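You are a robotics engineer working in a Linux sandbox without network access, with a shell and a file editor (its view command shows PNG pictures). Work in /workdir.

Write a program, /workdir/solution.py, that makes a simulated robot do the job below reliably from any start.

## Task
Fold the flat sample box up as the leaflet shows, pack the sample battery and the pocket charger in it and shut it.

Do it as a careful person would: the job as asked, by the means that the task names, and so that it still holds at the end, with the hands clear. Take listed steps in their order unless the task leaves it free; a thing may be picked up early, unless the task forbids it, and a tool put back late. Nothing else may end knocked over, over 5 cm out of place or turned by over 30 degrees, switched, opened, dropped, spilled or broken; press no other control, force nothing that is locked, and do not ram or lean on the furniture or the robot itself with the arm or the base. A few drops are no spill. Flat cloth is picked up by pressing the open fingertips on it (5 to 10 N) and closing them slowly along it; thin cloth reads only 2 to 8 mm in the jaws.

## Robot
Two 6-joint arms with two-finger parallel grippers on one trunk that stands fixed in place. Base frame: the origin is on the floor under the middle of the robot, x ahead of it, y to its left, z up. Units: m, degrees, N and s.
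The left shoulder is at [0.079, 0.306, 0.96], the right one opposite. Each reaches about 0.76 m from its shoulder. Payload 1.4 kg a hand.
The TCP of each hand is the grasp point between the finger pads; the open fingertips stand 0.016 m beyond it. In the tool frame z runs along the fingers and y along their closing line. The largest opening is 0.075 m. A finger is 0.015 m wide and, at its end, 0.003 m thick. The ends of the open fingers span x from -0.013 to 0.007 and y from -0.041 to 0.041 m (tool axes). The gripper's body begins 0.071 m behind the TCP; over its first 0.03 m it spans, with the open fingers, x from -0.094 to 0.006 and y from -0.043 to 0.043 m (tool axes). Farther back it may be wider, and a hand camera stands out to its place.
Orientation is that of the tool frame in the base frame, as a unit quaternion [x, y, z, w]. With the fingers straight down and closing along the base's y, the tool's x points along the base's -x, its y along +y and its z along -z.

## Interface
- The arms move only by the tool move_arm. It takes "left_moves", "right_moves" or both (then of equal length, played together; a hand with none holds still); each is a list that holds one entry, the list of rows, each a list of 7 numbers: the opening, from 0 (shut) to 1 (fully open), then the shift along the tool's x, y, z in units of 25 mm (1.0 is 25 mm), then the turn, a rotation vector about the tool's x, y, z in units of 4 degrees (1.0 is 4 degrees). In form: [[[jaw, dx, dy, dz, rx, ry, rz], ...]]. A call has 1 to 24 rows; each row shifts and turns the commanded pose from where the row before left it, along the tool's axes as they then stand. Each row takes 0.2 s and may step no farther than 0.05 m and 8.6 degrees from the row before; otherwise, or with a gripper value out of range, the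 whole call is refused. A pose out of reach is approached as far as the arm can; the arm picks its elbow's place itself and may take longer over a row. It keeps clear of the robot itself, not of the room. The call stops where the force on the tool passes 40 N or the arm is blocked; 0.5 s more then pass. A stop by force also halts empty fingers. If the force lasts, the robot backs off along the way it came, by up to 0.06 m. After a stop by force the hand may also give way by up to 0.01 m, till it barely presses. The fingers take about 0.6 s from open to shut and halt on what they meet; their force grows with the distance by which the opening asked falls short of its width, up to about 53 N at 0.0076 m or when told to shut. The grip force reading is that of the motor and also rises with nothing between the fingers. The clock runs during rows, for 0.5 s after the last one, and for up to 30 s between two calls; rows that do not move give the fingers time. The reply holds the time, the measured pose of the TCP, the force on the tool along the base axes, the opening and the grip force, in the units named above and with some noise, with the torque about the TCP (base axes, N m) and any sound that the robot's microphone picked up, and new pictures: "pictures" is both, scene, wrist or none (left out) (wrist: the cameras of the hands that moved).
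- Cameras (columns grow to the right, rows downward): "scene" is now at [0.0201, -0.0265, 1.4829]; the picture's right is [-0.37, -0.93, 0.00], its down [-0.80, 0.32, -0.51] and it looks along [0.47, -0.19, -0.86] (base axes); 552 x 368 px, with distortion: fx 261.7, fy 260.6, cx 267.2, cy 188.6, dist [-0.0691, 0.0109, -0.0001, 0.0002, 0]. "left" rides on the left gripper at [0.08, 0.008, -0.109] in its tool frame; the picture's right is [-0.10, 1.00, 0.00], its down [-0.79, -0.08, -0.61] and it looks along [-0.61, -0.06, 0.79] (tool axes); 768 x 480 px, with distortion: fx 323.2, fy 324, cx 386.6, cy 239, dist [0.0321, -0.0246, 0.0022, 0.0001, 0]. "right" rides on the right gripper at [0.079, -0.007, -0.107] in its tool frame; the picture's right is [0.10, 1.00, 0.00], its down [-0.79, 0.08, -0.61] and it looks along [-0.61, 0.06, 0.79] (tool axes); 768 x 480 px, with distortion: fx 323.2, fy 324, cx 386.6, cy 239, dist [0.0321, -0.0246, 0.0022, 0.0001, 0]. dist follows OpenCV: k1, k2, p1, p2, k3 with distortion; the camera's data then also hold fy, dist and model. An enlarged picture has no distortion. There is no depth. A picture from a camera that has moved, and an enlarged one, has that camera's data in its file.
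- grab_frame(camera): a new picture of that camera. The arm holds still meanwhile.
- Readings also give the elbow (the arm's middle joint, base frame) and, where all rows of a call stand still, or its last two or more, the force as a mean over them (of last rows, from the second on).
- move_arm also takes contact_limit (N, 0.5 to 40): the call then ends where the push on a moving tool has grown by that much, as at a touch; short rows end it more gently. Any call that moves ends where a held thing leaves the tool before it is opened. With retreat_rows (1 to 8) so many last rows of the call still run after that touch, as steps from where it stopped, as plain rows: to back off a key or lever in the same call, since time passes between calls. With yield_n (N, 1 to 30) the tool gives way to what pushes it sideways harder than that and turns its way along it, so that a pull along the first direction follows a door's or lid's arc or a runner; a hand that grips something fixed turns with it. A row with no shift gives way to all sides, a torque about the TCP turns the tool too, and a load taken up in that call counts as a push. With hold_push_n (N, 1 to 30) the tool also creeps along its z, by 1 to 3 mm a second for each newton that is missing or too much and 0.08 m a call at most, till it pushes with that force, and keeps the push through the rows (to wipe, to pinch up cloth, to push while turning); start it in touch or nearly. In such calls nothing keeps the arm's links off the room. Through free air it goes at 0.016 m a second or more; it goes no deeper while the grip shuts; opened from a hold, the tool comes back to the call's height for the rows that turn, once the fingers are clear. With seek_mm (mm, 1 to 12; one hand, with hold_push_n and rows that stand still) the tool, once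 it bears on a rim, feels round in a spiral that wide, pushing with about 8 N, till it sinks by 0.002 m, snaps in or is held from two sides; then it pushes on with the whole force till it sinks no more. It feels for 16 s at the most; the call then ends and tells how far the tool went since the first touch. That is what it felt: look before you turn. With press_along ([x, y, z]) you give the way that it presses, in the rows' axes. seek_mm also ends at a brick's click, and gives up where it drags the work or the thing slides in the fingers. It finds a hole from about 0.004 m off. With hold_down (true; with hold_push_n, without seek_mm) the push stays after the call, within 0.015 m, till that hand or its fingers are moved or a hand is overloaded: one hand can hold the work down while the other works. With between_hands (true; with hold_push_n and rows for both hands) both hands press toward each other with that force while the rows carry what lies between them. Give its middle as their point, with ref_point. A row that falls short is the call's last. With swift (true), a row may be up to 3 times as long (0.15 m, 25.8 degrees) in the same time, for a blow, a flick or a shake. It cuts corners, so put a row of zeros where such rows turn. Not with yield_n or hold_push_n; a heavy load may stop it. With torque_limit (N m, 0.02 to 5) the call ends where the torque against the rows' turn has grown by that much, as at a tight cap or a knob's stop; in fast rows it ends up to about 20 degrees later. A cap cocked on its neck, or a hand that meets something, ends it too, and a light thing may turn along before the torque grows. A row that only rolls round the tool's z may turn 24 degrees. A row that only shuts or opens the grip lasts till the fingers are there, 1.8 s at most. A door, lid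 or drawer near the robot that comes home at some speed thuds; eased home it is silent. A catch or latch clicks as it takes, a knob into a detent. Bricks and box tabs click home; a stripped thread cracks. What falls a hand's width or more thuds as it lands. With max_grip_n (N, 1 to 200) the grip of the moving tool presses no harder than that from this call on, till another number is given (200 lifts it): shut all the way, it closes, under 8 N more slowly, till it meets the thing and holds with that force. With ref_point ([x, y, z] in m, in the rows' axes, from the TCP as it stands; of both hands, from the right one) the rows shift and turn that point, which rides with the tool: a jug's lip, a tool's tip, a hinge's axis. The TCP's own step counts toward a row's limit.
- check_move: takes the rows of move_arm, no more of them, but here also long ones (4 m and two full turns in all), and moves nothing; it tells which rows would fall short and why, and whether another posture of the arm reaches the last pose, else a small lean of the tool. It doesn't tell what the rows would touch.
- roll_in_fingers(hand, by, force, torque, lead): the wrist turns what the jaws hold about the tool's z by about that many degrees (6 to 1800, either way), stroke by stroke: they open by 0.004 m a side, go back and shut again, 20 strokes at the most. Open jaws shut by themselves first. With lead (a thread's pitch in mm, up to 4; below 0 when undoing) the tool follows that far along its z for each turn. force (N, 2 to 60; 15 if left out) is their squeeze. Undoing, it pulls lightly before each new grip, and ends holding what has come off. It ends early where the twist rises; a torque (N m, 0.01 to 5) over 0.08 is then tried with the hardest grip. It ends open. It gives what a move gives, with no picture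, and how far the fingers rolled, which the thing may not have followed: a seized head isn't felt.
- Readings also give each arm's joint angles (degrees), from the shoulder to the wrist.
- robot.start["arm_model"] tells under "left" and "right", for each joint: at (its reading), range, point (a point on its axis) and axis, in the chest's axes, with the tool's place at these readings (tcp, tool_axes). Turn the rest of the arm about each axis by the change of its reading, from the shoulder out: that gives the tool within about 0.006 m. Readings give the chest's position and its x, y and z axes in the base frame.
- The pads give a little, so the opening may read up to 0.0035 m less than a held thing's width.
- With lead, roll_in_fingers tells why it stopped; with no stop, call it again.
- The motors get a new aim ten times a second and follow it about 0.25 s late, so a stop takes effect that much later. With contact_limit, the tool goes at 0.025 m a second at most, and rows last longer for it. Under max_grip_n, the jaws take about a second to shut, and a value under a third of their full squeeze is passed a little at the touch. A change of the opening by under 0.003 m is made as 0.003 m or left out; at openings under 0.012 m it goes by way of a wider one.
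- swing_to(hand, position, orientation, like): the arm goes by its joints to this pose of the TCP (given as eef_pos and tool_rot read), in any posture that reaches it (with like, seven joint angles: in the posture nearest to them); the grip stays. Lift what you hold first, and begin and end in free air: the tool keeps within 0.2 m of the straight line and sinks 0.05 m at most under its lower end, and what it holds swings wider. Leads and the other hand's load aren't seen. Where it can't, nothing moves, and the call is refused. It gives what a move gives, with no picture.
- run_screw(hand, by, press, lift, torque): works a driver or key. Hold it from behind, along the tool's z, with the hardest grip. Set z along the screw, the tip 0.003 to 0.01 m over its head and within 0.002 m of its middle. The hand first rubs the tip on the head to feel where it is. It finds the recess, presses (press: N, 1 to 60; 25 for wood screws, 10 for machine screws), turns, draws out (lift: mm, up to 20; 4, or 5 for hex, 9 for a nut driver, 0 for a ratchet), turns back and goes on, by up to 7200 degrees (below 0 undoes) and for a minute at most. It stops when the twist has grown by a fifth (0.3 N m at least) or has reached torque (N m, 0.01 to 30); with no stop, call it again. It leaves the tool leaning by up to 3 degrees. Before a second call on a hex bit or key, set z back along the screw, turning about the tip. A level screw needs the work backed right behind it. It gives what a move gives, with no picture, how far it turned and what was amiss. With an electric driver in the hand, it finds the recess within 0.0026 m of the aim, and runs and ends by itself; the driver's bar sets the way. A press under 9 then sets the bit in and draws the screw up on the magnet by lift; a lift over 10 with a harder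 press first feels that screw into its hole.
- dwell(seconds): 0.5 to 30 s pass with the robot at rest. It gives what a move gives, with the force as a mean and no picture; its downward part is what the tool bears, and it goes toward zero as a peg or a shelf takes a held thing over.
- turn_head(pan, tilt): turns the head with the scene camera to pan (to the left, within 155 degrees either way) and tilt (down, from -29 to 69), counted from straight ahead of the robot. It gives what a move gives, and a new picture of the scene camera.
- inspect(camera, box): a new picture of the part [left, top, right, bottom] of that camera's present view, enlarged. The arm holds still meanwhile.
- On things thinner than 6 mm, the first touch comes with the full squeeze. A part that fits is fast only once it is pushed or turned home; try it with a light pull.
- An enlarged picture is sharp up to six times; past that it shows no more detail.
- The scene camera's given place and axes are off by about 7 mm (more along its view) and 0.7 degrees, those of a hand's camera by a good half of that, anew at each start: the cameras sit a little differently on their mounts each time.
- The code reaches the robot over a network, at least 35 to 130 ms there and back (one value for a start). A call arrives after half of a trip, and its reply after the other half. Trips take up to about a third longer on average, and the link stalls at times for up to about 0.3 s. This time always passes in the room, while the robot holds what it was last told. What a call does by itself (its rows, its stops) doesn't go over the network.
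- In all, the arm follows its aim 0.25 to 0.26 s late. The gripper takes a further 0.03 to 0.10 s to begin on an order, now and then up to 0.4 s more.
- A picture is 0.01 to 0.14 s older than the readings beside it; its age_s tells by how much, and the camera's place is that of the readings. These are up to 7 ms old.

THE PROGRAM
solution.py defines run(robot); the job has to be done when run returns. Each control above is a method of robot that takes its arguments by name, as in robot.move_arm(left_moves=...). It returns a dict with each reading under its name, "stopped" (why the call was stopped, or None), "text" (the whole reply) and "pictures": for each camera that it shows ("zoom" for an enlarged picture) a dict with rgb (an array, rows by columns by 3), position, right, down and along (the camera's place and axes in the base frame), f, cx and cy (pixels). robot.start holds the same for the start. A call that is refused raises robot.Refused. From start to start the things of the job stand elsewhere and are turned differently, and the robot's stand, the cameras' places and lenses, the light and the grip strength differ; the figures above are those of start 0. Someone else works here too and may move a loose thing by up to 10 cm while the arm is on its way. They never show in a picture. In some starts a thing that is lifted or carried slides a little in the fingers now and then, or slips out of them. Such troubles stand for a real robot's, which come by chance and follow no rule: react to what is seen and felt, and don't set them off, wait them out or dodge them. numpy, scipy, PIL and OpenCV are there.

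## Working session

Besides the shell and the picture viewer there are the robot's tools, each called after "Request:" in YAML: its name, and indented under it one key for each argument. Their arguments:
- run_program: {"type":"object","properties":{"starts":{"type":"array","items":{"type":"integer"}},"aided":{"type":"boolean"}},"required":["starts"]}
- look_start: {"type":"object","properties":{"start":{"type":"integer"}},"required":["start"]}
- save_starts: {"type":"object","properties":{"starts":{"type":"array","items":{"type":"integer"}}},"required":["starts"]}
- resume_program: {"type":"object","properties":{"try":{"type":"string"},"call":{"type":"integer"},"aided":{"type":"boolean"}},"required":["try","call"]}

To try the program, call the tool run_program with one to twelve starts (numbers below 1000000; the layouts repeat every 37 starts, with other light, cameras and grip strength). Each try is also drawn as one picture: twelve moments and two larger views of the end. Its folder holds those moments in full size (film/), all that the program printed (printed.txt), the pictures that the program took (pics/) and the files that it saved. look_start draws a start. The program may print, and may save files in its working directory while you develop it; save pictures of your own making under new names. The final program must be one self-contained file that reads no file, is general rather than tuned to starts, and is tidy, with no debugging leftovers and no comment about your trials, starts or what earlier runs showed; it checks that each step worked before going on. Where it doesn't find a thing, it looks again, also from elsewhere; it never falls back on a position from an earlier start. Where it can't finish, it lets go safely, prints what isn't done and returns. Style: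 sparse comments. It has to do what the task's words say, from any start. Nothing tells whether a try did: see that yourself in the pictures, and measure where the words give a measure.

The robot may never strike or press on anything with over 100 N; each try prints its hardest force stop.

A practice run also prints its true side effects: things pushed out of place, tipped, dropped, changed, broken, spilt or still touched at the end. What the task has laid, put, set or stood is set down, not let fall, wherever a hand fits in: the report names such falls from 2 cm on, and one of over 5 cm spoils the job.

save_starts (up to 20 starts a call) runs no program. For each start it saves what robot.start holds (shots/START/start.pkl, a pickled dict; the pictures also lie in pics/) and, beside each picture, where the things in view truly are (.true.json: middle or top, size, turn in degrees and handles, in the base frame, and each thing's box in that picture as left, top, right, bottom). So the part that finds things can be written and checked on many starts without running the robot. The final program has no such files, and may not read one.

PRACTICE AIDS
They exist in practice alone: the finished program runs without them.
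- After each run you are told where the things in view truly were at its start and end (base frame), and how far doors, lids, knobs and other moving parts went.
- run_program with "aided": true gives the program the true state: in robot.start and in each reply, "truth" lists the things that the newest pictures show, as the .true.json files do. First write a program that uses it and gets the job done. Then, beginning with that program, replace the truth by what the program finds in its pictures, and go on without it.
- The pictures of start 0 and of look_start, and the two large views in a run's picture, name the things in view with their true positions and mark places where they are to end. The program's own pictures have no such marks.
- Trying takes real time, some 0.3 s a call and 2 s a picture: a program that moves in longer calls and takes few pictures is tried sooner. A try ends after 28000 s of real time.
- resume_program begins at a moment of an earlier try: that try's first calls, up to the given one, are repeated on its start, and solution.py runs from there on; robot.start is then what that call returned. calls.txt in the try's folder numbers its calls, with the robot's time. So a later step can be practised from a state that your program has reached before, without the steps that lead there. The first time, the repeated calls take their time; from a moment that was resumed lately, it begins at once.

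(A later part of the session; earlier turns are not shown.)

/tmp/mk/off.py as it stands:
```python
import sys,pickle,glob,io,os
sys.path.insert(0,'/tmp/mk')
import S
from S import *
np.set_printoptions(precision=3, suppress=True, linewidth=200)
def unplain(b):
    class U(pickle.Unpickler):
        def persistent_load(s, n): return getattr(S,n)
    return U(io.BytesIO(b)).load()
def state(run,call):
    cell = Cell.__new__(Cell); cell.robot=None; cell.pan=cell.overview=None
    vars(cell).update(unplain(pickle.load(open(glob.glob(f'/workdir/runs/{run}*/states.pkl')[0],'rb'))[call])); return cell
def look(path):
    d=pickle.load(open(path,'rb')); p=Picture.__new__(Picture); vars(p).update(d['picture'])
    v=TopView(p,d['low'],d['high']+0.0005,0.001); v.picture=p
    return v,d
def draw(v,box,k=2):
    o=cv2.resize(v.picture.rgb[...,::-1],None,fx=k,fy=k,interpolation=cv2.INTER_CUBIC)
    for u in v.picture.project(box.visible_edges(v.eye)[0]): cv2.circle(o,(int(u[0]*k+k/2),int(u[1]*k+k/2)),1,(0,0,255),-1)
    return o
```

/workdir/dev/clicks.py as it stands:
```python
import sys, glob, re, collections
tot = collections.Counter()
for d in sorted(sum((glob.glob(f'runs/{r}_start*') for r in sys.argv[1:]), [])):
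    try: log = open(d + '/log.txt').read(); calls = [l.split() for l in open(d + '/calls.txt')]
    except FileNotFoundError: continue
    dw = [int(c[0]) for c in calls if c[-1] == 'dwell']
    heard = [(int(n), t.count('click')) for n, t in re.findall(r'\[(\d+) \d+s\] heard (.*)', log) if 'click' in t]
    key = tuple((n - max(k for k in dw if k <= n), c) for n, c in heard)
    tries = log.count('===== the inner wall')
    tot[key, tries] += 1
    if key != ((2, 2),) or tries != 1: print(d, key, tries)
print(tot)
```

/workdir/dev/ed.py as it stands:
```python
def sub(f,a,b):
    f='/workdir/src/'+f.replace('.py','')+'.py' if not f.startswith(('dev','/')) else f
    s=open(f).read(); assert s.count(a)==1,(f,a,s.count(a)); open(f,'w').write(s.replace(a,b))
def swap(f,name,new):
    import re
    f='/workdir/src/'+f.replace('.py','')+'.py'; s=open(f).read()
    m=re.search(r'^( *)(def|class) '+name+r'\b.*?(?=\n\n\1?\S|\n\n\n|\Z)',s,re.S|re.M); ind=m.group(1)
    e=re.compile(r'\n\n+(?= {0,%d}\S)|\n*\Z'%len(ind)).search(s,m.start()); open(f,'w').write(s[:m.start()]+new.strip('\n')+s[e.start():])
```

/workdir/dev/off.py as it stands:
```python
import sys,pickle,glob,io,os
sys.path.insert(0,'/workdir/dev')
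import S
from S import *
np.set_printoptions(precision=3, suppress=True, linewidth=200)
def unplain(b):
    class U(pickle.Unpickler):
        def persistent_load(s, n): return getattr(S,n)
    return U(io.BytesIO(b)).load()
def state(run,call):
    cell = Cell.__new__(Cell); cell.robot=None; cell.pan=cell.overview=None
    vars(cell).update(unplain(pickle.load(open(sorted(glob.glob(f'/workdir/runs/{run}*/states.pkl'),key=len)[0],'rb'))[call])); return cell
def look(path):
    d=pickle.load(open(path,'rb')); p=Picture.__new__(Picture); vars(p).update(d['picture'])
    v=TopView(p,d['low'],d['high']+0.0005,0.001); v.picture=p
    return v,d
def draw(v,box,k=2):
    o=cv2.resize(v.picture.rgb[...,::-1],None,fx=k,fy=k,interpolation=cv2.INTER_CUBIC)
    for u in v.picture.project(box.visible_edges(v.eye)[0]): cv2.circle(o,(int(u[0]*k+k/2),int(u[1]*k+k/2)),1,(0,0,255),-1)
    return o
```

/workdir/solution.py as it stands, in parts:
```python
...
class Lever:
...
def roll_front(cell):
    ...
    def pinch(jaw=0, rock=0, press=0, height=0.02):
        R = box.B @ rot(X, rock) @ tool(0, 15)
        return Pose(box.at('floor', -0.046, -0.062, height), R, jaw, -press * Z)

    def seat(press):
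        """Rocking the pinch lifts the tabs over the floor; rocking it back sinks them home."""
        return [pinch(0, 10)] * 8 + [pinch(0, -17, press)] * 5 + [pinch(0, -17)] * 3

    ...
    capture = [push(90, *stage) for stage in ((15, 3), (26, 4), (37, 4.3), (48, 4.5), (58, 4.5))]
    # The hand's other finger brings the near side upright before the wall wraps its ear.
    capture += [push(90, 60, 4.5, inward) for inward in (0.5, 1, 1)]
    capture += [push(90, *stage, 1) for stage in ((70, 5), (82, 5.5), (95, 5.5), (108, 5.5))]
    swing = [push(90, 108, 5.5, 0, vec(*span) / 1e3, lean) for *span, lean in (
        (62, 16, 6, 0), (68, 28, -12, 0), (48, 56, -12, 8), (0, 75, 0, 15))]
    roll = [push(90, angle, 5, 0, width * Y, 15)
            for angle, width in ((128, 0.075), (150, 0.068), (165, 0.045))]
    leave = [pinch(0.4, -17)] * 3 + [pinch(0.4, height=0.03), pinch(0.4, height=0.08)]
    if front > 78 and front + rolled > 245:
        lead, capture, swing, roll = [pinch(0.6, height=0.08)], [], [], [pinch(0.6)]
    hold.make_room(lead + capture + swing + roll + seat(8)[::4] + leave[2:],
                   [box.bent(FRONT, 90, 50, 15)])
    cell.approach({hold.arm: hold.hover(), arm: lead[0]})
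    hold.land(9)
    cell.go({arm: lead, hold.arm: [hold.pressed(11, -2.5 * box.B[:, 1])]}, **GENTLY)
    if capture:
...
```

Request:
run_program:
  starts: [224,419,518,520,522,525,527,530,533,536,539,543]
  aided: true

```text
start 224: the program ran to its end; ended at 1080 s after 459 calls; force stops 0; side effects: none; picture: runs/100_start224/film.png
truly, at the start (base frame, m): flat sample box middle [0.42, 0.002, 0.741], turned -169.0 degrees; sample battery middle [0.42, 0.459, 0.748], turned -46.0 degrees; flat sample box inside top [0.42, 0.001, 0.743], turned -169.0 degrees; pocket charger middle [0.31, -0.4, 0.749], turned -129.0 degrees; flat sample box inner wall middle [0.388, 0.159, 0.741], turned to -0.0 degrees (shut 90.0, open 0.0); flat sample box wall top middle [0.395, 0.128, 0.741], turned to -0.0 degrees (shut 90.0, open 0.0); flat sample box front wall middle [0.401, 0.096, 0.741], turned to -0.0 degrees (shut 90.0, open 0.0); flat sample box right front ear middle [0.288, 0.071, 0.741], turned to -0.0 degrees (shut 90.0, open 0.0); flat sample box right back ear middle [0.325, -0.111, 0.741], turned to 0.0 degrees (shut 90.0, open 0.0); flat sample box right lid wing middle [0.356, -0.204, 0.741], turned to 0.0 degrees (shut 90.0, open 0.0); flat sample box left front ear middle [0.515, 0.116, 0.741], turned to -0.0 degrees (shut 90.0, open 0.0); flat sample box right side middle [0.306, -0.02, 0.741], turned to -0.0 degrees (shut 90.0, open 0.0); flat sample box back wall middle [0.439, -0.092, 0.741], turned to -0.0 degrees (shut 90.0, open 0.0); flat sample box lid middle [0.456, -0.18, 0.741], turned to -0.0 degrees (shut 90.0, open 0.0); flat sample box left side middle [0.533, 0.025, 0.741], turned to -0.0 degrees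 (shut 90.0, open 0.0); flat sample box lid flap middle [0.473, -0.264, 0.741], turned to -0.0 degrees (shut 90.0, open 0.0)
truly, at the end (base frame, m): flat sample box middle [0.418, -0.024, 0.741], turned 179.0 degrees; sample battery middle [0.382, -0.031, 0.751], turned 178.0 degrees
truly, parts that move: flat sample box inner wall turns from 90 (shut) to 0 (open) degrees: -0 at the start, -0 to 110.2 on the way, 98.3 at the end; flat sample box wall top turns from 90 (shut) to 0 (open) degrees: -0 at the start, -0 to 95.8 on the way, 81.2 at the end; flat sample box front wall turns from 90 (shut) to 0 (open) degrees: -0 at the start, -0 to 91.1 on the way, 89.6 at the end; flat sample box right front ear turns from 90 (shut) to 0 (open) degrees: -0 at the start, -2.2 to 151.5 on the way, 89.6 at the end; flat sample box right back ear turns from 90 (shut) to 0 (open) degrees: 0 at the start, -2.2 to 151.2 on the way, 89.4 at the end; flat sample box right lid wing turns from 90 (shut) to 0 (open) degrees: 0 at the start, 0 to 149.5 on the way, 88.8 at the end; flat sample box left front ear turns from 90 (shut) to 0 (open) degrees: -0 at the start, -2.2 to 149.3 on the way, 89.6 at the end; flat sample box right side turns from 90 (shut) to 0 (open) degrees: -0 at the start, -0 to 135.2 on the way, 89.3 at the end
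The box is folded, packed and shut.
END box 0.418 0.024 1 err(17,3,-0.2) S+~90 S-~90 FE+~90 FE-~90 fr~90 top~81 in~98 BE+~88 BE-~94 bk~85 lid~95 flap~81 W+~91 W-~89 459 calls

start 419: the program ran to its end; ended at 1222 s after 533 calls; force stops 0; side effects: none; picture: runs/100_start419/film.png
truly, at the start (base frame, m): flat sample box middle [0.411, 0.025, 0.741], turned -22.0 degrees; sample battery middle [0.464, 0.4, 0.748], turned 93.0 degrees; flat sample box inside top [0.412, 0.027, 0.743], turned -22.0 degrees; pocket charger middle [0.379, -0.251, 0.749], turned 23.0 degrees; flat sample box inner wall middle [0.352, -0.123, 0.741], turned to -0.0 degrees (shut 90.0, open 0.0); flat sample box wall top middle [0.364, -0.094, 0.741], turned to -0.0 degrees (shut 90.0, open 0.0); flat sample box front wall middle [0.376, -0.064, 0.741], turned to -0.0 degrees (shut 90.0, open 0.0); flat sample box left front ear middle [0.27, -0.018, 0.741], turned to -0.0 degrees (shut 90.0, open 0.0); flat sample box left back ear middle [0.338, 0.154, 0.741], turned to 0.0 degrees (shut 90.0, open 0.0); flat sample box right front ear middle [0.484, -0.104, 0.741], turned to -0.0 degrees (shut 90.0, open 0.0); flat sample box left side middle [0.304, 0.068, 0.741], turned to -0.0 degrees (shut 90.0, open 0.0); flat sample box left lid wing middle [0.386, 0.239, 0.741], turned to 0.0 degrees (shut 90.0, open 0.0); flat sample box back wall middle [0.447, 0.114, 0.741], turned to -0.0 degrees (shut 90.0, open 0.0); flat sample box right side middle [0.519, -0.018, 0.741], turned to -0.0 degrees (shut 90.0, open 0.0); flat sample box lid middle [0.48, 0.198, 0.741], turned to -0.0 degrees (shut 90.0, open 0.0); flat sample box lid flap middle [0.512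, 0.278, 0.741], turned to -0.0 degrees (shut 90.0, open 0.0)
truly, at the end (base frame, m): flat sample box middle [0.407, -0.042, 0.741], turned 0.0 degrees; sample battery middle [0.369, -0.043, 0.751], turned 0.0 degrees; pocket charger middle [0.442, -0.036, 0.752], turned 0.0 degrees; flat sample box wall top middle [0.407, -0.105, 0.8], turned to 85.4 degrees (shut 90.0, open 0.0); flat sample box front wall middle [0.407, -0.109, 0.771], turned to 89.5 degrees (shut 90.0, open 0.0)
truly, parts that move: flat sample box inner wall turns from 90 (shut) to 0 (open) degrees: -0 at the start, -0 to 94.9 on the way, 94 at the end; flat sample box wall top turns from 90 (shut) to 0 (open) degrees: -0 at the start, -0.1 to 97.1 on the way, 85.4 at the end; flat sample box front wall turns from 90 (shut) to 0 (open) degrees: -0 at the start, -0 to 90.9 on the way, 89.5 at the end; flat sample box left front ear turns from 90 (shut) to 0 (open) degrees: -0 at the start, -4.3 to 149.9 on the way, 89.6 at the end; flat sample box left back ear turns from 90 (shut) to 0 (open) degrees: 0 at the start, -4.3 to 150.9 on the way, 89.4 at the end; flat sample box right front ear turns from 90 (shut) to 0 (open) degrees: -0 at the start, -2.9 to 151.1 on the way, 89.6 at the end; flat sample box left side turns from 90 (shut) to 0 (open) degrees: -0 at the start, -0 to 136.1 on the way, 89.4 at the end; flat sample box left lid wing turns from 90 (shut) to 0 (open) degrees: 0 at the start, 0 to 150.3 on the way, 88.9 at the end
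Hitch: stopped in row 9 (left hand): the held thing left the tool; the commanded pose is now the measured one
Hitch: stopped in row 2 (right hand): the held thing left the tool; the commanded pose is now the measured one
The box is folded, packed and shut.
END box 0.407 -0.042 0 err(-6,-9,-0.4) S+~90 S-~90 FE+~90 FE-=90 fr=90 top=85(est 81) in~98 BE+~92 BE-~92 bk~90 lid~91 flap~65 W+~91 W-~89 533 calls

start 518: the program ran to its end; ended at 1211 s after 512 calls; force stops 0; side effects: none; picture: runs/100_start518/film.png
truly, at the start (base frame, m): flat sample box middle [0.532, -0.199, 0.741], turned 30.0 degrees; sample battery middle [0.548, 0.247, 0.748], turned -120.0 degrees; flat sample box inside top [0.531, -0.197, 0.743], turned 30.0 degrees; pocket charger middle [0.454, -0.44, 0.749], turned -175.0 degrees; flat sample box left front ear middle [0.478, -0.336, 0.741], turned to -0.0 degrees (shut 90.0, open 0.0); flat sample box left side middle [0.431, -0.256, 0.741], turned to -0.0 degrees (shut 90.0, open 0.0); flat sample box lid flap middle [0.397, 0.038, 0.741], turned to -0.0 degrees (shut 90.0, open 0.0)
truly, at the end (base frame, m): flat sample box middle [0.417, -0.057, 0.741], turned -8.0 degrees; sample battery middle [0.38, -0.046, 0.751], turned -8.0 degrees; flat sample box wall top middle [0.408, -0.12, 0.8], turned to 82.3 degrees (shut 90.0, open 0.0); flat sample box front wall middle [0.408, -0.124, 0.771], turned to 89.6 degrees (shut 90.0, open 0.0); flat sample box inner wall middle [0.409, -0.117, 0.772], turned to 98.0 degrees (shut 90.0, open 0.0); flat sample box lid flap middle [0.41, -0.113, 0.773], turned to 85.8 degrees (shut 90.0, open 0.0)
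truly, parts that move: flat sample box left front ear turns from 90 (shut) to 0 (open) degrees: -0 at the start, -2.7 to 151.8 on the way, 89.6 at the end; flat sample box left side turns from 90 (shut) to 0 (open) degrees: -0 at the start, -0 to 135.1 on the way, 89.4 at the end; flat sample box lid flap turns from 90 (shut) to 0 (open) degrees: -0 at the start, -16.9 to 119.3 on the way, 85.8 at the end; flat sample box left back ear turns from 90 (shut) to 0 (open) degrees: 0 at the start, -2.7 to 150.7 on the way, 89.4 at the end; flat sample box wall top turns from 90 (shut) to 0 (open) degrees: -0 at the start, -0.1 to 96 on the way, 82.3 at the end; flat sample box front wall turns from 90 (shut) to 0 (open) degrees: -0 at the start, -0 to 91.2 on the way, 89.6 at the end; flat sample box inner wall turns from 90 (shut) to 0 (open) degrees: -0 at the start, -0 to 110.3 on the way, 98 at the end; flat sample box lid turns from 90 (shut) to 0 (open) degrees: -0 at the start, -1.6 to 92.9 on the way, 92.9 at the end
The box is folded, packed and shut.
END box 0.417 -0.057 -8 err(-16,-9,-0.3) S+~90 S-~90 FE+~90 FE-=90 fr=90 top=82 in=98 BE+~93 BE-~91 bk~90 lid~91 flap=86(est 69) W+~92 W-~89 512 calls

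start 520: the program ran to its end; ended at 1139 s after 482 calls; force stops 0; side effects: none; picture: runs/100_start520/film.png
truly, at the start (base frame, m): flat sample box middle [0.42, 0.002, 0.741], turned -169.0 degrees; sample battery middle [0.42, 0.459, 0.748], turned -46.0 degrees; flat sample box inside top [0.42, 0.001, 0.743], turned -169.0 degrees; pocket charger middle [0.31, -0.4, 0.749], turned -129.0 degrees; flat sample box right back ear middle [0.325, -0.111, 0.741], turned to 0.0 degrees (shut 90.0, open 0.0); flat sample box right lid wing middle [0.356, -0.204, 0.741], turned to 0.0 degrees (shut 90.0, open 0.0); flat sample box right side middle [0.306, -0.02, 0.741], turned to -0.0 degrees (shut 90.0, open 0.0); flat sample box back wall middle [0.439, -0.092, 0.741], turned to -0.0 degrees (shut 90.0, open 0.0); flat sample box lid middle [0.456, -0.18, 0.741], turned to -0.0 degrees (shut 90.0, open 0.0); flat sample box right front ear middle [0.288, 0.071, 0.741], turned to -0.0 degrees (shut 90.0, open 0.0); flat sample box lid flap middle [0.473, -0.264, 0.741], turned to -0.0 degrees (shut 90.0, open 0.0); flat sample box front wall middle [0.401, 0.096, 0.741], turned to -0.0 degrees (shut 90.0, open 0.0); flat sample box left back ear middle [0.551, -0.066, 0.741], turned to 0.0 degrees (shut 90.0, open 0.0); flat sample box left lid wing middle [0.558, -0.163, 0.741], turned to 0.0 degrees (shut 90.0, open 0.0); flat sample box wall top middle [0.395, 0.128, 0.741], turned to -0.0 degrees (shut 90.0, open 0.0); flat sample box left side middle [0.533, 0.025, 0.741], turned to -0.0 degrees (shut 90.0, open 0.0)
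truly, at the end (base frame, m): flat sample box middle [0.422, -0.031, 0.741], turned -179.0 degrees; sample battery middle [0.388, -0.036, 0.751], turned -178.0 degrees; flat sample box right back ear middle [0.366, -0.096, 0.771], turned to 89.5 degrees (shut 90.0, open 0.0)
truly, parts that move: flat sample box right back ear turns from 90 (shut) to 0 (open) degrees: 0 at the start, -3.3 to 150.5 on the way, 89.5 at the end; flat sample box right lid wing turns from 90 (shut) to 0 (open) degrees: 0 at the start, 0 to 151.2 on the way, 89.4 at the end; flat sample box right side turns from 90 (shut) to 0 (open) degrees: -0 at the start, -0 to 136.2 on the way, 89.7 at the end; flat sample box back wall turns from 90 (shut) to 0 (open) degrees: -0 at the start, -1 to 90.4 on the way, 87.8 at the end; flat sample box lid turns from 90 (shut) to 0 (open) degrees: -0 at the start, -0 to 91.9 on the way, 91.9 at the end; flat sample box right front ear turns from 90 (shut) to 0 (open) degrees: -0 at the start, -3.3 to 151.1 on the way, 89.6 at the end; flat sample box lid flap turns from 90 (shut) to 0 (open) degrees: -0 at the start, -15.9 to 114.3 on the way, 87.9 at the end; flat sample box front wall turns from 90 (shut) to 0 (open) degrees: -0 at the start, -0 to 90.9 on the way, 89.7 at the end
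Hitch: row 1 (row 1: the arm can't take that pose from this posture; short by 0.0 m and 7.0 degrees)
The box is folded, packed and shut.
END box 0.422 0.031 -1 err(-17,7,0.8) S+~90 S-~90 FE+~90 FE-~90 fr~90 top~81 in~98 BE+~90 BE-=90 bk~87 lid~93 flap~90 W+~89 W-~92 482 calls

start 522: the program ran to its end; ended at 1152 s after 497 calls; force stops 0; side effects: none; picture: runs/100_start522/film.png
truly, at the start (base frame, m): flat sample box middle [0.418, -0.02, 0.741], turned 13.0 degrees; sample battery middle [0.515, 0.367, 0.748], turned -46.0 degrees; flat sample box inside top [0.418, -0.018, 0.743], turned 13.0 degrees; pocket charger middle [0.6, -0.266, 0.749], turned 122.0 degrees; flat sample box lid flap middle [0.354, 0.245, 0.741], turned to -0.0 degrees (shut 90.0, open 0.0); flat sample box left front ear middle [0.327, -0.137, 0.741], turned to -0.0 degrees (shut 90.0, open 0.0); flat sample box inner wall middle [0.455, -0.176, 0.741], turned to -0.0 degrees (shut 90.0, open 0.0); flat sample box wall top middle [0.448, -0.145, 0.741], turned to -0.0 degrees (shut 90.0, open 0.0); flat sample box lid middle [0.374, 0.161, 0.741], turned to -0.0 degrees (shut 90.0, open 0.0); flat sample box left lid wing middle [0.273, 0.14, 0.741], turned to 0.0 degrees (shut 90.0, open 0.0); flat sample box front wall middle [0.44, -0.113, 0.741], turned to -0.0 degrees (shut 90.0, open 0.0)
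truly, at the end (base frame, m): sample battery middle [0.376, -0.05, 0.751], turned -180.0 degrees; flat sample box wall top middle [0.413, -0.112, 0.8], turned to 83.1 degrees (shut 90.0, open 0.0)
truly, parts that move: flat sample box lid flap turns from 90 (shut) to 0 (open) degrees: -0 at the start, -15.4 to 111.7 on the way, 87.7 at the end; flat sample box left front ear turns from 90 (shut) to 0 (open) degrees: -0 at the start, -6.4 to 150.3 on the way, 89.6 at the end; flat sample box inner wall turns from 90 (shut) to 0 (open) degrees: -0 at the start, -0 to 107.1 on the way, 96.2 at the end; flat sample box wall top turns from 90 (shut) to 0 (open) degrees: -0 at the start, -0.1 to 96.4 on the way, 83.1 at the end; flat sample box lid turns from 90 (shut) to 0 (open) degrees: -0 at the start, -0 to 92 on the way, 92 at the end; flat sample box left lid wing turns from 90 (shut) to 0 (open) degrees: 0 at the start, 0 to 150.7 on the way, 89.3 at the end; flat sample box front wall turns from 90 (shut) to 0 (open) degrees: -0 at the start, -0 to 92 on the way, 89.6 at the end; flat sample box back wall turns from 90 (shut) to 0 (open) degrees: -0 at the start, -1.1 to 90.4 on the way, 87.8 at the end
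The box is folded, packed and shut.
END box 0.414 -0.048 0 err(-9,1,-0.8) S+~90 S-~90 FE+~90 FE-=90 fr~90 top=83 in~98 BE+~82 BE-~90 bk~87 lid~93 flap~105 W+~89 W-~89 497 calls

start 525: the program ran to its end; ended at 1184 s after 501 calls; force stops 0; side effects: none; picture: runs/100_start525/film.png
truly, at the start (base frame, m): flat sample box middle [0.476, -0.158, 0.741], turned 18.0 degrees; sample battery middle [0.533, 0.313, 0.748], turned 27.0 degrees; flat sample box inside top [0.476, -0.157, 0.743], turned 18.0 degrees; pocket charger middle [0.429, -0.445, 0.749], turned -9.0 degrees; flat sample box left side middle [0.366, -0.194, 0.741], turned to -0.0 degrees (shut 90.0, open 0.0); flat sample box left front ear middle [0.395, -0.282, 0.741], turned to -0.0 degrees (shut 90.0, open 0.0); flat sample box left back ear middle [0.338, -0.105, 0.741], turned to 0.0 degrees (shut 90.0, open 0.0); flat sample box front wall middle [0.506, -0.249, 0.741], turned to -0.0 degrees (shut 90.0, open 0.0); flat sample box back wall middle [0.447, -0.067, 0.741], turned to -0.0 degrees (shut 90.0, open 0.0); flat sample box wall top middle [0.516, -0.28, 0.741], turned to -0.0 degrees (shut 90.0, open 0.0); flat sample box left lid wing middle [0.32, -0.01, 0.741], turned to 0.0 degrees (shut 90.0, open 0.0); flat sample box inner wall middle [0.525, -0.311, 0.741], turned to -0.0 degrees (shut 90.0, open 0.0); flat sample box lid middle [0.419, 0.019, 0.741], turned to -0.0 degrees (shut 90.0, open 0.0); flat sample box right side middle [0.586, -0.123, 0.741], turned to -0.0 degrees (shut 90.0, open 0.0); flat sample box right front ear middle [0.615, -0.211, 0.741], turned to -0.0 degrees (shut 90.0, open 0.0); flat sample box right back ear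 middle [0.558, -0.035, 0.741], turned to 0.0 degrees (shut 90.0, open 0.0)
truly, at the end (base frame, m): flat sample box middle [0.412, -0.058, 0.741], turned 0.0 degrees; sample battery middle [0.373, -0.054, 0.751], turned 0.0 degrees; flat sample box wall top middle [0.412, -0.122, 0.8], turned to 84.5 degrees (shut 90.0, open 0.0)
truly, parts that move: flat sample box left side turns from 90 (shut) to 0 (open) degrees: -0 at the start, -0 to 136.2 on the way, 89.3 at the end; flat sample box left front ear turns from 90 (shut) to 0 (open) degrees: -0 at the start, -3.5 to 151.2 on the way, 89.6 at the end; flat sample box left back ear turns from 90 (shut) to 0 (open) degrees: 0 at the start, -3.4 to 150.9 on the way, 89.4 at the end; flat sample box front wall turns from 90 (shut) to 0 (open) degrees: -0 at the start, -0 to 90.9 on the way, 89.6 at the end; flat sample box back wall turns from 90 (shut) to 0 (open) degrees: -0 at the start, -0.4 to 90.4 on the way, 87.8 at the end; flat sample box wall top turns from 90 (shut) to 0 (open) degrees: -0 at the start, -0.1 to 97.1 on the way, 84.5 at the end; flat sample box left lid wing turns from 90 (shut) to 0 (open) degrees: 0 at the start, 0 to 150.6 on the way, 89.2 at the end; flat sample box inner wall turns from 90 (shut) to 0 (open) degrees: -0 at the start, -0 to 109.5 on the way, 95.9 at the end
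The box is folded, packed and shut.
END box 0.412 -0.058 0 err(-8,13,0.0) S+~90 S-~90 FE+~90 FE-=90 fr~90 top=84 in~98 BE+~92 BE-~92 bk~88 lid~93 flap~90 W+~90 W-~89 501 calls

start 527: the program ran to its end; ended at 1266 s after 551 calls; force stops 0; side effects: none; picture: runs/100_start527/film.png
truly, at the start (base frame, m): flat sample box middle [0.43, 0.001, 0.741], turned 123.0 degrees; sample battery middle [0.462, 0.294, 0.748], turned -111.0 degrees; flat sample box inside top [0.429, 0.0, 0.743], turned 123.0 degrees; pocket charger middle [0.545, -0.33, 0.749], turned -55.0 degrees; flat sample box lid middle [0.274, -0.101, 0.741], turned to -0.0 degrees (shut 90.0, open 0.0); flat sample box right side middle [0.367, 0.098, 0.741], turned to 0.0 degrees (shut 90.0, open 0.0); flat sample box left lid wing middle [0.328, -0.189, 0.741], turned to 0.0 degrees (shut 90.0, open 0.0); flat sample box right back ear middle [0.289, 0.047, 0.741], turned to 0.0 degrees (shut 90.0, open 0.0); flat sample box back wall middle [0.35, -0.051, 0.741], turned to -0.0 degrees (shut 90.0, open 0.0); flat sample box left back ear middle [0.415, -0.146, 0.741], turned to 0.0 degrees (shut 90.0, open 0.0); flat sample box lid flap middle [0.202, -0.148, 0.741], turned to -0.0 degrees (shut 90.0, open 0.0); flat sample box right front ear middle [0.444, 0.148, 0.741], turned to -0.0 degrees (shut 90.0, open 0.0); flat sample box right lid wing middle [0.215, -0.016, 0.741], turned to 0.0 degrees (shut 90.0, open 0.0); flat sample box left side middle [0.493, -0.096, 0.741], turned to -0.0 degrees (shut 90.0, open 0.0); flat sample box front wall middle [0.51, 0.053, 0.741], turned to -0.0 degrees (shut 90.0, open 0.0); flat sample box wall top middle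 [0.537, 0.071, 0.741], turned to -0.0 degrees (shut 90.0, open 0.0)
truly, at the end (base frame, m): flat sample box middle [0.397, 0.045, 0.741], turned -180.0 degrees; sample battery middle [0.361, 0.04, 0.751], turned 180.0 degrees; flat sample box wall top middle [0.397, 0.108, 0.8], turned to 84.6 degrees (shut 90.0, open 0.0)
truly, parts that move: flat sample box lid turns from 90 (shut) to 0 (open) degrees: -0 at the start, -0 to 92 on the way, 92 at the end; flat sample box right side turns from 90 (shut) to 0 (open) degrees: 0 at the start, 0 to 135.8 on the way, 89.4 at the end; flat sample box left lid wing turns from 90 (shut) to 0 (open) degrees: 0 at the start, 0 to 151.6 on the way, 89.7 at the end; flat sample box right back ear turns from 90 (shut) to 0 (open) degrees: 0 at the start, -3.1 to 150.5 on the way, 89.5 at the end; flat sample box back wall turns from 90 (shut) to 0 (open) degrees: -0 at the start, -0.5 to 90.4 on the way, 87.8 at the end; flat sample box left back ear turns from 90 (shut) to 0 (open) degrees: 0 at the start, -2.9 to 146.8 on the way, 89.5 at the end; flat sample box lid flap turns from 90 (shut) to 0 (open) degrees: -0 at the start, -20.7 to 107.8 on the way, 86.6 at the end; flat sample box right front ear turns from 90 (shut) to 0 (open) degrees: -0 at the start, -3.1 to 151.1 on the way, 89.6 at the end
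The box is folded, packed and shut.
END box 0.397 -0.045 0 err(4,-2,0.0) S+~90 S-~90 FE+~90 FE-~90 fr~90 top=85 in~98 BE+~90 BE-~92 bk~88 lid~93 flap~75 W+~89 W-~89 551 calls

start 530: the program ran to its end; ended at 1197 s after 507 calls; force stops 0; side effects: none; picture: runs/100_start530/film.png
truly, at the start (base frame, m): flat sample box middle [0.411, 0.025, 0.741], turned -22.0 degrees; sample battery middle [0.464, 0.4, 0.748], turned 93.0 degrees; flat sample box inside top [0.412, 0.027, 0.743], turned -22.0 degrees; pocket charger middle [0.379, -0.251, 0.749], turned 23.0 degrees; flat sample box wall top middle [0.364, -0.094, 0.741], turned to -0.0 degrees (shut 90.0, open 0.0); flat sample box inner wall middle [0.352, -0.123, 0.741], turned to -0.0 degrees (shut 90.0, open 0.0); flat sample box front wall middle [0.376, -0.064, 0.741], turned to -0.0 degrees (shut 90.0, open 0.0); flat sample box left front ear middle [0.27, -0.018, 0.741], turned to -0.0 degrees (shut 90.0, open 0.0); flat sample box left side middle [0.304, 0.068, 0.741], turned to -0.0 degrees (shut 90.0, open 0.0); flat sample box left back ear middle [0.338, 0.154, 0.741], turned to 0.0 degrees (shut 90.0, open 0.0); flat sample box right front ear middle [0.484, -0.104, 0.741], turned to -0.0 degrees (shut 90.0, open 0.0); flat sample box left lid wing middle [0.386, 0.239, 0.741], turned to 0.0 degrees (shut 90.0, open 0.0); flat sample box right side middle [0.519, -0.018, 0.741], turned to -0.0 degrees (shut 90.0, open 0.0); flat sample box back wall middle [0.447, 0.114, 0.741], turned to -0.0 degrees (shut 90.0, open 0.0); flat sample box lid middle [0.48, 0.198, 0.741], turned to -0.0 degrees (shut 90.0, open 0.0); flat sample box right back ear middle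 [0.553, 0.068, 0.741], turned to 0.0 degrees (shut 90.0, open 0.0)
truly, at the end (base frame, m): flat sample box middle [0.4, -0.043, 0.741], turned -1.0 degrees; sample battery middle [0.369, -0.035, 0.751], turned -180.0 degrees; flat sample box wall top middle [0.4, -0.107, 0.8], turned to 82.7 degrees (shut 90.0, open 0.0); flat sample box front wall middle [0.399, -0.11, 0.771], turned to 89.6 degrees (shut 90.0, open 0.0)
truly, parts that move: flat sample box wall top turns from 90 (shut) to 0 (open) degrees: -0 at the start, -0.1 to 96.8 on the way, 82.7 at the end; flat sample box inner wall turns from 90 (shut) to 0 (open) degrees: -0 at the start, -0 to 109.7 on the way, 97.7 at the end; flat sample box front wall turns from 90 (shut) to 0 (open) degrees: -0 at the start, -0 to 91.3 on the way, 89.6 at the end; flat sample box left front ear turns from 90 (shut) to 0 (open) degrees: -0 at the start, -1.9 to 150.8 on the way, 89.6 at the end; flat sample box left side turns from 90 (shut) to 0 (open) degrees: -0 at the start, -0 to 134.9 on the way, 89.7 at the end; flat sample box left back ear turns from 90 (shut) to 0 (open) degrees: 0 at the start, -1.9 to 150.8 on the way, 89.5 at the end; flat sample box right front ear turns from 90 (shut) to 0 (open) degrees: -0 at the start, -2.6 to 149.9 on the way, 89.6 at the end; flat sample box left lid wing turns from 90 (shut) to 0 (open) degrees: 0 at the start, 0 to 150.5 on the way, 89.2 at the end
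The box is folded, packed and shut.
END box 0.400 -0.043 -1 err(1,-8,1.4) S+~90 S-~90 FE+~90 FE-=90 fr=90 top=83 in~98 BE+~91 BE-~93 bk~90 lid~91 flap~65 W+~89 W-~89 507 calls

start 533: the program ran to its end; ended at 1136 s after 485 calls; force stops 0; side effects: none; picture: runs/100_start533/film.png
truly, at the start (base frame, m): flat sample box middle [0.437, -0.067, 0.741], turned -24.0 degrees; sample battery middle [0.47, 0.257, 0.748], turned -19.0 degrees; flat sample box inside top [0.438, -0.066, 0.743], turned -24.0 degrees; pocket charger middle [0.494, -0.391, 0.749], turned -145.0 degrees; flat sample box inner wall middle [0.371, -0.213, 0.741], turned to -0.0 degrees (shut 90.0, open 0.0); flat sample box left lid wing middle [0.421, 0.148, 0.741], turned to 0.0 degrees (shut 90.0, open 0.0); flat sample box wall top middle [0.384, -0.184, 0.741], turned to -0.0 degrees (shut 90.0, open 0.0); flat sample box lid flap middle [0.55, 0.181, 0.741], turned to -0.0 degrees (shut 90.0, open 0.0); flat sample box front wall middle [0.397, -0.154, 0.741], turned to -0.0 degrees (shut 90.0, open 0.0); flat sample box left back ear middle [0.37, 0.065, 0.741], turned to 0.0 degrees (shut 90.0, open 0.0)
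truly, at the end (base frame, m): flat sample box middle [0.415, -0.057, 0.741], turned -7.0 degrees; sample battery middle [0.379, -0.049, 0.751], turned -7.0 degrees; pocket charger middle [0.454, -0.053, 0.752], turned -7.0 degrees; flat sample box wall top middle [0.407, -0.12, 0.8], turned to 84.4 degrees (shut 90.0, open 0.0)
truly, parts that move: flat sample box inner wall turns from 90 (shut) to 0 (open) degrees: -0 at the start, -0 to 97.7 on the way, 96 at the end; flat sample box left lid wing turns from 90 (shut) to 0 (open) degrees: 0 at the start, 0 to 150.9 on the way, 89.4 at the end; flat sample box wall top turns from 90 (shut) to 0 (open) degrees: -0 at the start, -0.1 to 96.8 on the way, 84.4 at the end; flat sample box lid flap turns from 90 (shut) to 0 (open) degrees: -0 at the start, -15.3 to 114.8 on the way, 86.5 at the end; flat sample box front wall turns from 90 (shut) to 0 (open) degrees: -0 at the start, -0 to 90.9 on the way, 89.6 at the end; flat sample box left back ear turns from 90 (shut) to 0 (open) degrees: 0 at the start, -5.7 to 150.4 on the way, 89.5 at the end; flat sample box lid turns from 90 (shut) to 0 (open) degrees: -0 at the start, -0 to 92.2 on the way, 92.2 at the end; flat sample box back wall turns from 90 (shut) to 0 (open) degrees: -0 at the start, -0.8 to 90.4 on the way, 87.8 at the end
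The box is folded, packed and shut.
END box 0.415 -0.057 -7 err(-1,8,-0.3) S+~90 S-~90 FE+~90 FE-=90 fr~90 top=84 in~98 BE+~81 BE-~93 bk~86 lid~94 flap~81 W+~88 W-~89 485 calls

start 536: the program ran to its end; ended at 1186 s after 504 calls; force stops 0; side effects: none; picture: runs/100_start536/film.png
truly, at the start (base frame, m): flat sample box middle [0.35, -0.115, 0.741], turned 14.0 degrees; sample battery middle [0.406, 0.219, 0.748], turned 178.0 degrees; flat sample box inside top [0.35, -0.114, 0.743], turned 14.0 degrees; pocket charger middle [0.305, -0.402, 0.749], turned -52.0 degrees; flat sample box inner wall middle [0.389, -0.271, 0.741], turned to -0.0 degrees (shut 90.0, open 0.0); flat sample box lid middle [0.305, 0.065, 0.741], turned to -0.0 degrees (shut 90.0, open 0.0); flat sample box wall top middle [0.381, -0.24, 0.741], turned to -0.0 degrees (shut 90.0, open 0.0); flat sample box back wall middle [0.327, -0.022, 0.741], turned to -0.0 degrees (shut 90.0, open 0.0); flat sample box left lid wing middle [0.204, 0.043, 0.741], turned to 0.0 degrees (shut 90.0, open 0.0); flat sample box front wall middle [0.373, -0.208, 0.741], turned to -0.0 degrees (shut 90.0, open 0.0); flat sample box left back ear middle [0.216, -0.053, 0.741], turned to 0.0 degrees (shut 90.0, open 0.0); flat sample box left front ear middle [0.261, -0.233, 0.741], turned to -0.0 degrees (shut 90.0, open 0.0); flat sample box lid flap middle [0.285, 0.149, 0.741], turned to -0.0 degrees (shut 90.0, open 0.0); flat sample box right lid wing middle [0.405, 0.093, 0.741], turned to 0.0 degrees (shut 90.0, open 0.0); flat sample box right back ear middle [0.44, 0.002, 0.741], turned to 0.0 degrees (shut 90.0, open 0.0); flat sample box right front ear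 middle [0.485, -0.177, 0.741], turned to -0.0 degrees (shut 90.0, open 0.0)
truly, at the end (base frame, m): sample battery middle [0.369, -0.046, 0.751], turned 179.0 degrees; flat sample box wall top middle [0.403, -0.118, 0.8], turned to 84.1 degrees (shut 90.0, open 0.0); flat sample box front wall middle [0.402, -0.121, 0.771], turned to 89.5 degrees (shut 90.0, open 0.0)
truly, parts that move: flat sample box inner wall turns from 90 (shut) to 0 (open) degrees: -0 at the start, -0 to 104.5 on the way, 95.1 at the end; flat sample box lid turns from 90 (shut) to 0 (open) degrees: -0 at the start, -0 to 92.8 on the way, 92.8 at the end; flat sample box wall top turns from 90 (shut) to 0 (open) degrees: -0 at the start, -0.1 to 93.3 on the way, 84.1 at the end; flat sample box back wall turns from 90 (shut) to 0 (open) degrees: -0 at the start, -0.6 to 90.4 on the way, 87.9 at the end; flat sample box left lid wing turns from 90 (shut) to 0 (open) degrees: 0 at the start, 0 to 150.9 on the way, 89.5 at the end; flat sample box front wall turns from 90 (shut) to 0 (open) degrees: -0 at the start, -0 to 91.9 on the way, 89.5 at the end; flat sample box left back ear turns from 90 (shut) to 0 (open) degrees: 0 at the start, -3.9 to 150.8 on the way, 89.4 at the end; flat sample box left front ear turns from 90 (shut) to 0 (open) degrees: -0 at the start, -3.9 to 151.3 on the way, 89.6 at the end
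The box is folded, packed and shut.
END box 0.404 -0.054 -1 err(1,5,-1.1) S+~90 S-~90 FE+~90 FE-=90 fr=90 top=84 in~98 BE+~92 BE-~86 bk~90 lid~92 flap~63 W+~90 W-~89 504 calls

start 539: the program ran to its end; ended at 1201 s after 511 calls; force stops 0; side effects: none; picture: runs/100_start539/film.png
truly, at the start (base frame, m): flat sample box middle [0.44, -0.18, 0.741], turned 22.0 degrees; sample battery middle [0.442, 0.374, 0.748], turned 180.0 degrees; flat sample box inside top [0.44, -0.178, 0.743], turned 22.0 degrees; pocket charger middle [0.528, -0.472, 0.749], turned -120.0 degrees; flat sample box left front ear middle [0.367, -0.308, 0.741], turned to -0.0 degrees (shut 90.0, open 0.0); flat sample box left side middle [0.333, -0.222, 0.741], turned to -0.0 degrees (shut 90.0, open 0.0); flat sample box inner wall middle [0.499, -0.329, 0.741], turned to -0.0 degrees (shut 90.0, open 0.0); flat sample box wall top middle [0.487, -0.299, 0.741], turned to -0.0 degrees (shut 90.0, open 0.0); flat sample box lid flap middle [0.34, 0.073, 0.741], turned to -0.0 degrees (shut 90.0, open 0.0); flat sample box front wall middle [0.475, -0.269, 0.741], turned to -0.0 degrees (shut 90.0, open 0.0)
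truly, at the end (base frame, m): flat sample box middle [0.398, -0.048, 0.741], turned -1.0 degrees; sample battery middle [0.362, -0.036, 0.751], turned -1.0 degrees; flat sample box wall top middle [0.397, -0.112, 0.8], turned to 87.7 degrees (shut 90.0, open 0.0)
truly, parts that move: flat sample box left front ear turns from 90 (shut) to 0 (open) degrees: -0 at the start, -5.1 to 150.6 on the way, 89.6 at the end; flat sample box left side turns from 90 (shut) to 0 (open) degrees: -0 at the start, -0 to 136.6 on the way, 89.5 at the end; flat sample box inner wall turns from 90 (shut) to 0 (open) degrees: -0 at the start, -0 to 93.3 on the way, 92.7 at the end; flat sample box wall top turns from 90 (shut) to 0 (open) degrees: -0 at the start, -0.1 to 97 on the way, 87.7 at the end; flat sample box lid flap turns from 90 (shut) to 0 (open) degrees: -0 at the start, -16.6 to 113.2 on the way, 85.4 at the end; flat sample box front wall turns from 90 (shut) to 0 (open) degrees: -0 at the start, -0 to 92.3 on the way, 89.6 at the end; flat sample box left back ear turns from 90 (shut) to 0 (open) degrees: 0 at the start, -5.1 to 150.2 on the way, 89.4 at the end; flat sample box lid turns from 90 (shut) to 0 (open) degrees: -0 at the start, -0 to 93.2 on the way, 93.2 at the end
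The box is folded, packed and shut.
END box 0.398 -0.048 -1 err(5,3,-0.5) S+~90 S-~90 FE+~90 FE-=90 fr~90 top=88(est 81) in~98 BE+~92 BE-~92 bk~91 lid~91 flap~64 W+~90 W-~89 511 calls

start 543: the program ran to its end; ended at 1217 s after 520 calls; force stops 0; side effects: none; picture: runs/100_start543/film.png
truly, at the start (base frame, m): flat sample box middle [0.482, -0.063, 0.741], turned 22.0 degrees; sample battery middle [0.45, 0.291, 0.748], turned 78.0 degrees; flat sample box inside top [0.481, -0.061, 0.743], turned 22.0 degrees; pocket charger middle [0.489, -0.418, 0.749], turned 24.0 degrees; flat sample box left lid wing middle [0.314, 0.073, 0.741], turned to 0.0 degrees (shut 90.0, open 0.0); flat sample box left front ear middle [0.41, -0.192, 0.741], turned to -0.0 degrees (shut 90.0, open 0.0); flat sample box left side middle [0.375, -0.107, 0.741], turned to -0.0 degrees (shut 90.0, open 0.0); flat sample box lid middle [0.411, 0.109, 0.741], turned to -0.0 degrees (shut 90.0, open 0.0); flat sample box lid flap middle [0.379, 0.189, 0.741], turned to -0.0 degrees (shut 90.0, open 0.0); flat sample box left back ear middle [0.34, -0.021, 0.741], turned to 0.0 degrees (shut 90.0, open 0.0); flat sample box back wall middle [0.446, 0.026, 0.741], turned to -0.0 degrees (shut 90.0, open 0.0); flat sample box front wall middle [0.518, -0.152, 0.741], turned to -0.0 degrees (shut 90.0, open 0.0); flat sample box wall top middle [0.531, -0.182, 0.741], turned to -0.0 degrees (shut 90.0, open 0.0); flat sample box right lid wing middle [0.506, 0.152, 0.741], turned to 0.0 degrees (shut 90.0, open 0.0); flat sample box inner wall middle [0.543, -0.211, 0.741], turned to -0.0 degrees (shut 90.0, open 0.0); flat sample box right back ear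 middle [0.554, 0.067, 0.741], turned to 0.0 degrees (shut 90.0, open 0.0)
truly, at the end (base frame, m): flat sample box middle [0.407, -0.048, 0.741], turned 0.0 degrees; sample battery middle [0.372, -0.044, 0.751], turned 179.0 degrees
truly, parts that move: flat sample box left lid wing turns from 90 (shut) to 0 (open) degrees: 0 at the start, 0 to 151 on the way, 89.2 at the end; flat sample box left front ear turns from 90 (shut) to 0 (open) degrees: -0 at the start, -4.7 to 151 on the way, 89.6 at the end; flat sample box left side turns from 90 (shut) to 0 (open) degrees: -0 at the start, -0.1 to 137 on the way, 89.9 at the end; flat sample box lid turns from 90 (shut) to 0 (open) degrees: -0 at the start, -0 to 92 on the way, 92 at the end; flat sample box lid flap turns from 90 (shut) to 0 (open) degrees: -0 at the start, -15.8 to 110.1 on the way, 87.8 at the end; flat sample box left back ear turns from 90 (shut) to 0 (open) degrees: 0 at the start, -4.7 to 151.1 on the way, 89.5 at the end; flat sample box back wall turns from 90 (shut) to 0 (open) degrees: -0 at the start, -0.4 to 90.4 on the way, 87.8 at the end; flat sample box front wall turns from 90 (shut) to 0 (open) degrees: -0 at the start, -0 to 90.8 on the way, 89.5 at the end
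The box is folded, packed and shut.
END box 0.407 -0.048 0 err(2,2,0.0) S+~90 S-~90 FE+~90 FE-=90 fr~90 top~81 in~98 BE+~80 BE-~84 bk~87 lid~93 flap~75 W+~90 W-~89 520 calls
```

```bash
cd /workdir; python3 dev/clicks.py 100; grep -h -E "HITCH|STOPPED" runs/100_*/log.txt | cut -c1-330; W=160 dev/lg 100_start520 | grep -B3 -A4 HITCH | cut -c1-250; ls dev | tr '\n' ' '; ls runs/100_start520 | grep -v look
```

```text
Counter({(((2, 2),), 1): 12})
[435 1039s] STOPPED stopped in row 9 (left hand): the held thing left the tool; the commanded pose is now the measured one | t: 1039.2 left_eef_pos: [0.3724, 0.4139, 0.7967] left_tool_rot: [0.476, 0.879, -0.009, -0.007] left_contact_force: [-8.9, -1.1, 0.6] left_torque: [-0.09, -0.12, 0.12] left_grip_width: 0.0232 left_finger_fo
[435 1039s] HITCH ('stopped in row 9 (left hand): the held thing left the tool; the commanded pose is now the measured one',) go:354 < travel:442 < carry_in:1939
[475 1106s] STOPPED stopped in row 2 (right hand): the held thing left the tool; the commanded pose is now the measured one | t: 1105.5 left_eef_pos: [0.2731, 0.5055, 0.9755] left_tool_rot: [-0.005, 1.0, -0.005, -0.004] left_contact_force: [0.5, 0.7, 0.4] left_torque: [0.03, 0.02, -0.06] left_grip_width: 0.0577 left_finger_force
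[475 1106s] HITCH ('stopped in row 2 (right hand): the held thing left the tool; the commanded pose is now the measured one',) go:354 < carry_in:1938 < pack:1975
[245 530s] HITCH ("row 1 (row 1: the arm can't take that pose from this posture; short by 0.0 m and 7.0 degrees)",) go:354 < roll_front:1544 < act:2081 < attempt:2058
   [210 448s] move_box [ 0.4   -0.048 15.   ] > 0.417 -0.053 14 err(-14,7,1.4) S+~81 S-~78 FE+~90 FE-=90(est 85) fr~48 top=1 in=1
   [221 481s] find charger [ 0.285  0.406 40.375]  err(-25,6,1) z0.749 tilt0
   [244 529s] heard click, click
   [245 530s] HITCH ("row 1 (row 1: the arm can't take that pose from this posture; short by 0.0 m and 7.0 degrees)",) go:354 < roll_front:1544 < act:2081 < att
[256 548s] ===== the far back ear
   [258 548s] find charger [ 0.284  0.406 40.375]  err(-26,6,1) z0.749 tilt0
   [258 548s] move_box [ 0.4   -0.018 20.   ] > 0.420 -0.026 18 err(-15,7,1.2) TRAY
   [267 569s] find charger [ 0.285  0.407 40.375]  err(-25,7,1) z0.749 tilt0 > 0.421 -0.025 18 err(-15,7,1.6) TRAY BE+~90
L.py S.py S_old.py aid.py an1.py an10.py an2.py an3.py an4.py an5.py an6.py an7.py an8.py an9.py box.py cal_fit.pkl clicks.py core.py dry.py dry2.py e1.py e10.py e11.py e12.py e13.py e14.py e15.py e16.py e17.py e18.py e19.py e2.py e20.py e21.py e3.py e4.py e5.py e6.py e7.py e8.py e9.py ed.py exp419.py expo.py geo.py hook.py inject.py inject2.py lg lib0.py lib1.py lk.py meet.pkl meetF.pkl meetx.pkl mock.py o1.py o10.py o11.py o12.py o13.py o14.py o15.py o2.py o3.py o4.py o5.py o6.py o7.py o8.py o9.py off.py offpic.py pc plan.py rect.py rh.py s1.py sheet.py sm solution_074.py sp.py sp2.py sp3.py sp4.py src_056 src_059 src_065 src_066 src_068 src_073 src_079 src_085 src_097 steps.py sup.pkl t1.py t2.py t3.py tl tr u1.py u2.py u3.py u4.py u5.py u6.py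 u7.py u8.py u9.py v1.py v2.py v224.py v224b.py v3.py v4.py vis0.py w1.py w10.py w11.py w12.py w13.py w14.py w15.py w16.py w17.py w18.py w19.py w2.py w20.py w3.py w4.py w5.py w6.py w7.py w8.py w9.py x1.py y1.py y2.py y3.py y4.py z1.py z10.py z11.py z2.py z3.py z4.py z5.py z6.py z7.py z8.py z9.py calls.txt
film
film.png
log.txt
pics
printed.txt
solution.py
states.pkl
```

```bash
cd /workdir; python3 - <<'EOF'
import sys; sys.path.insert(0, 'dev')
from ed import *
sub('f_folds', "[pinch(0, -17, press)] * 5 + [pinch(0, -17)] * 3", "[pinch(0, -17, press)] * 5 + [pinch(0, -8)] * 3")
sub('f_folds', "leave = [pinch(0.4, -17)] * 3", "leave = [pinch(0.4, -8)] * 3")
EOF
./build; awk 'length>100' solution.py; wc -l solution.py; grep -n "Dev\|truth\|open(" solution.py; python3 -m pyflakes solution.py 2>&1 | head; python3 dev/mock.py 2 3 2>&1 | tail -3; cp -r src dev/src_101
```

```text
2096 solution.py
130:    """Kinematics of one arm, with the learnt difference between its readings and the truth."""
python3.13: No module named pyflakes
2: box [  0.42   -0.002 -11.   ] edge 0.222 foot 0.64 moves 10 slides 0 t 987 h 9034.4595 cpu 95 ok
3: box [ 0.373 -0.08  -1.   ] edge 0.216 foot 0.61 moves 10 slides 2 t 999 h 18062.1055 cpu 83 ok
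```

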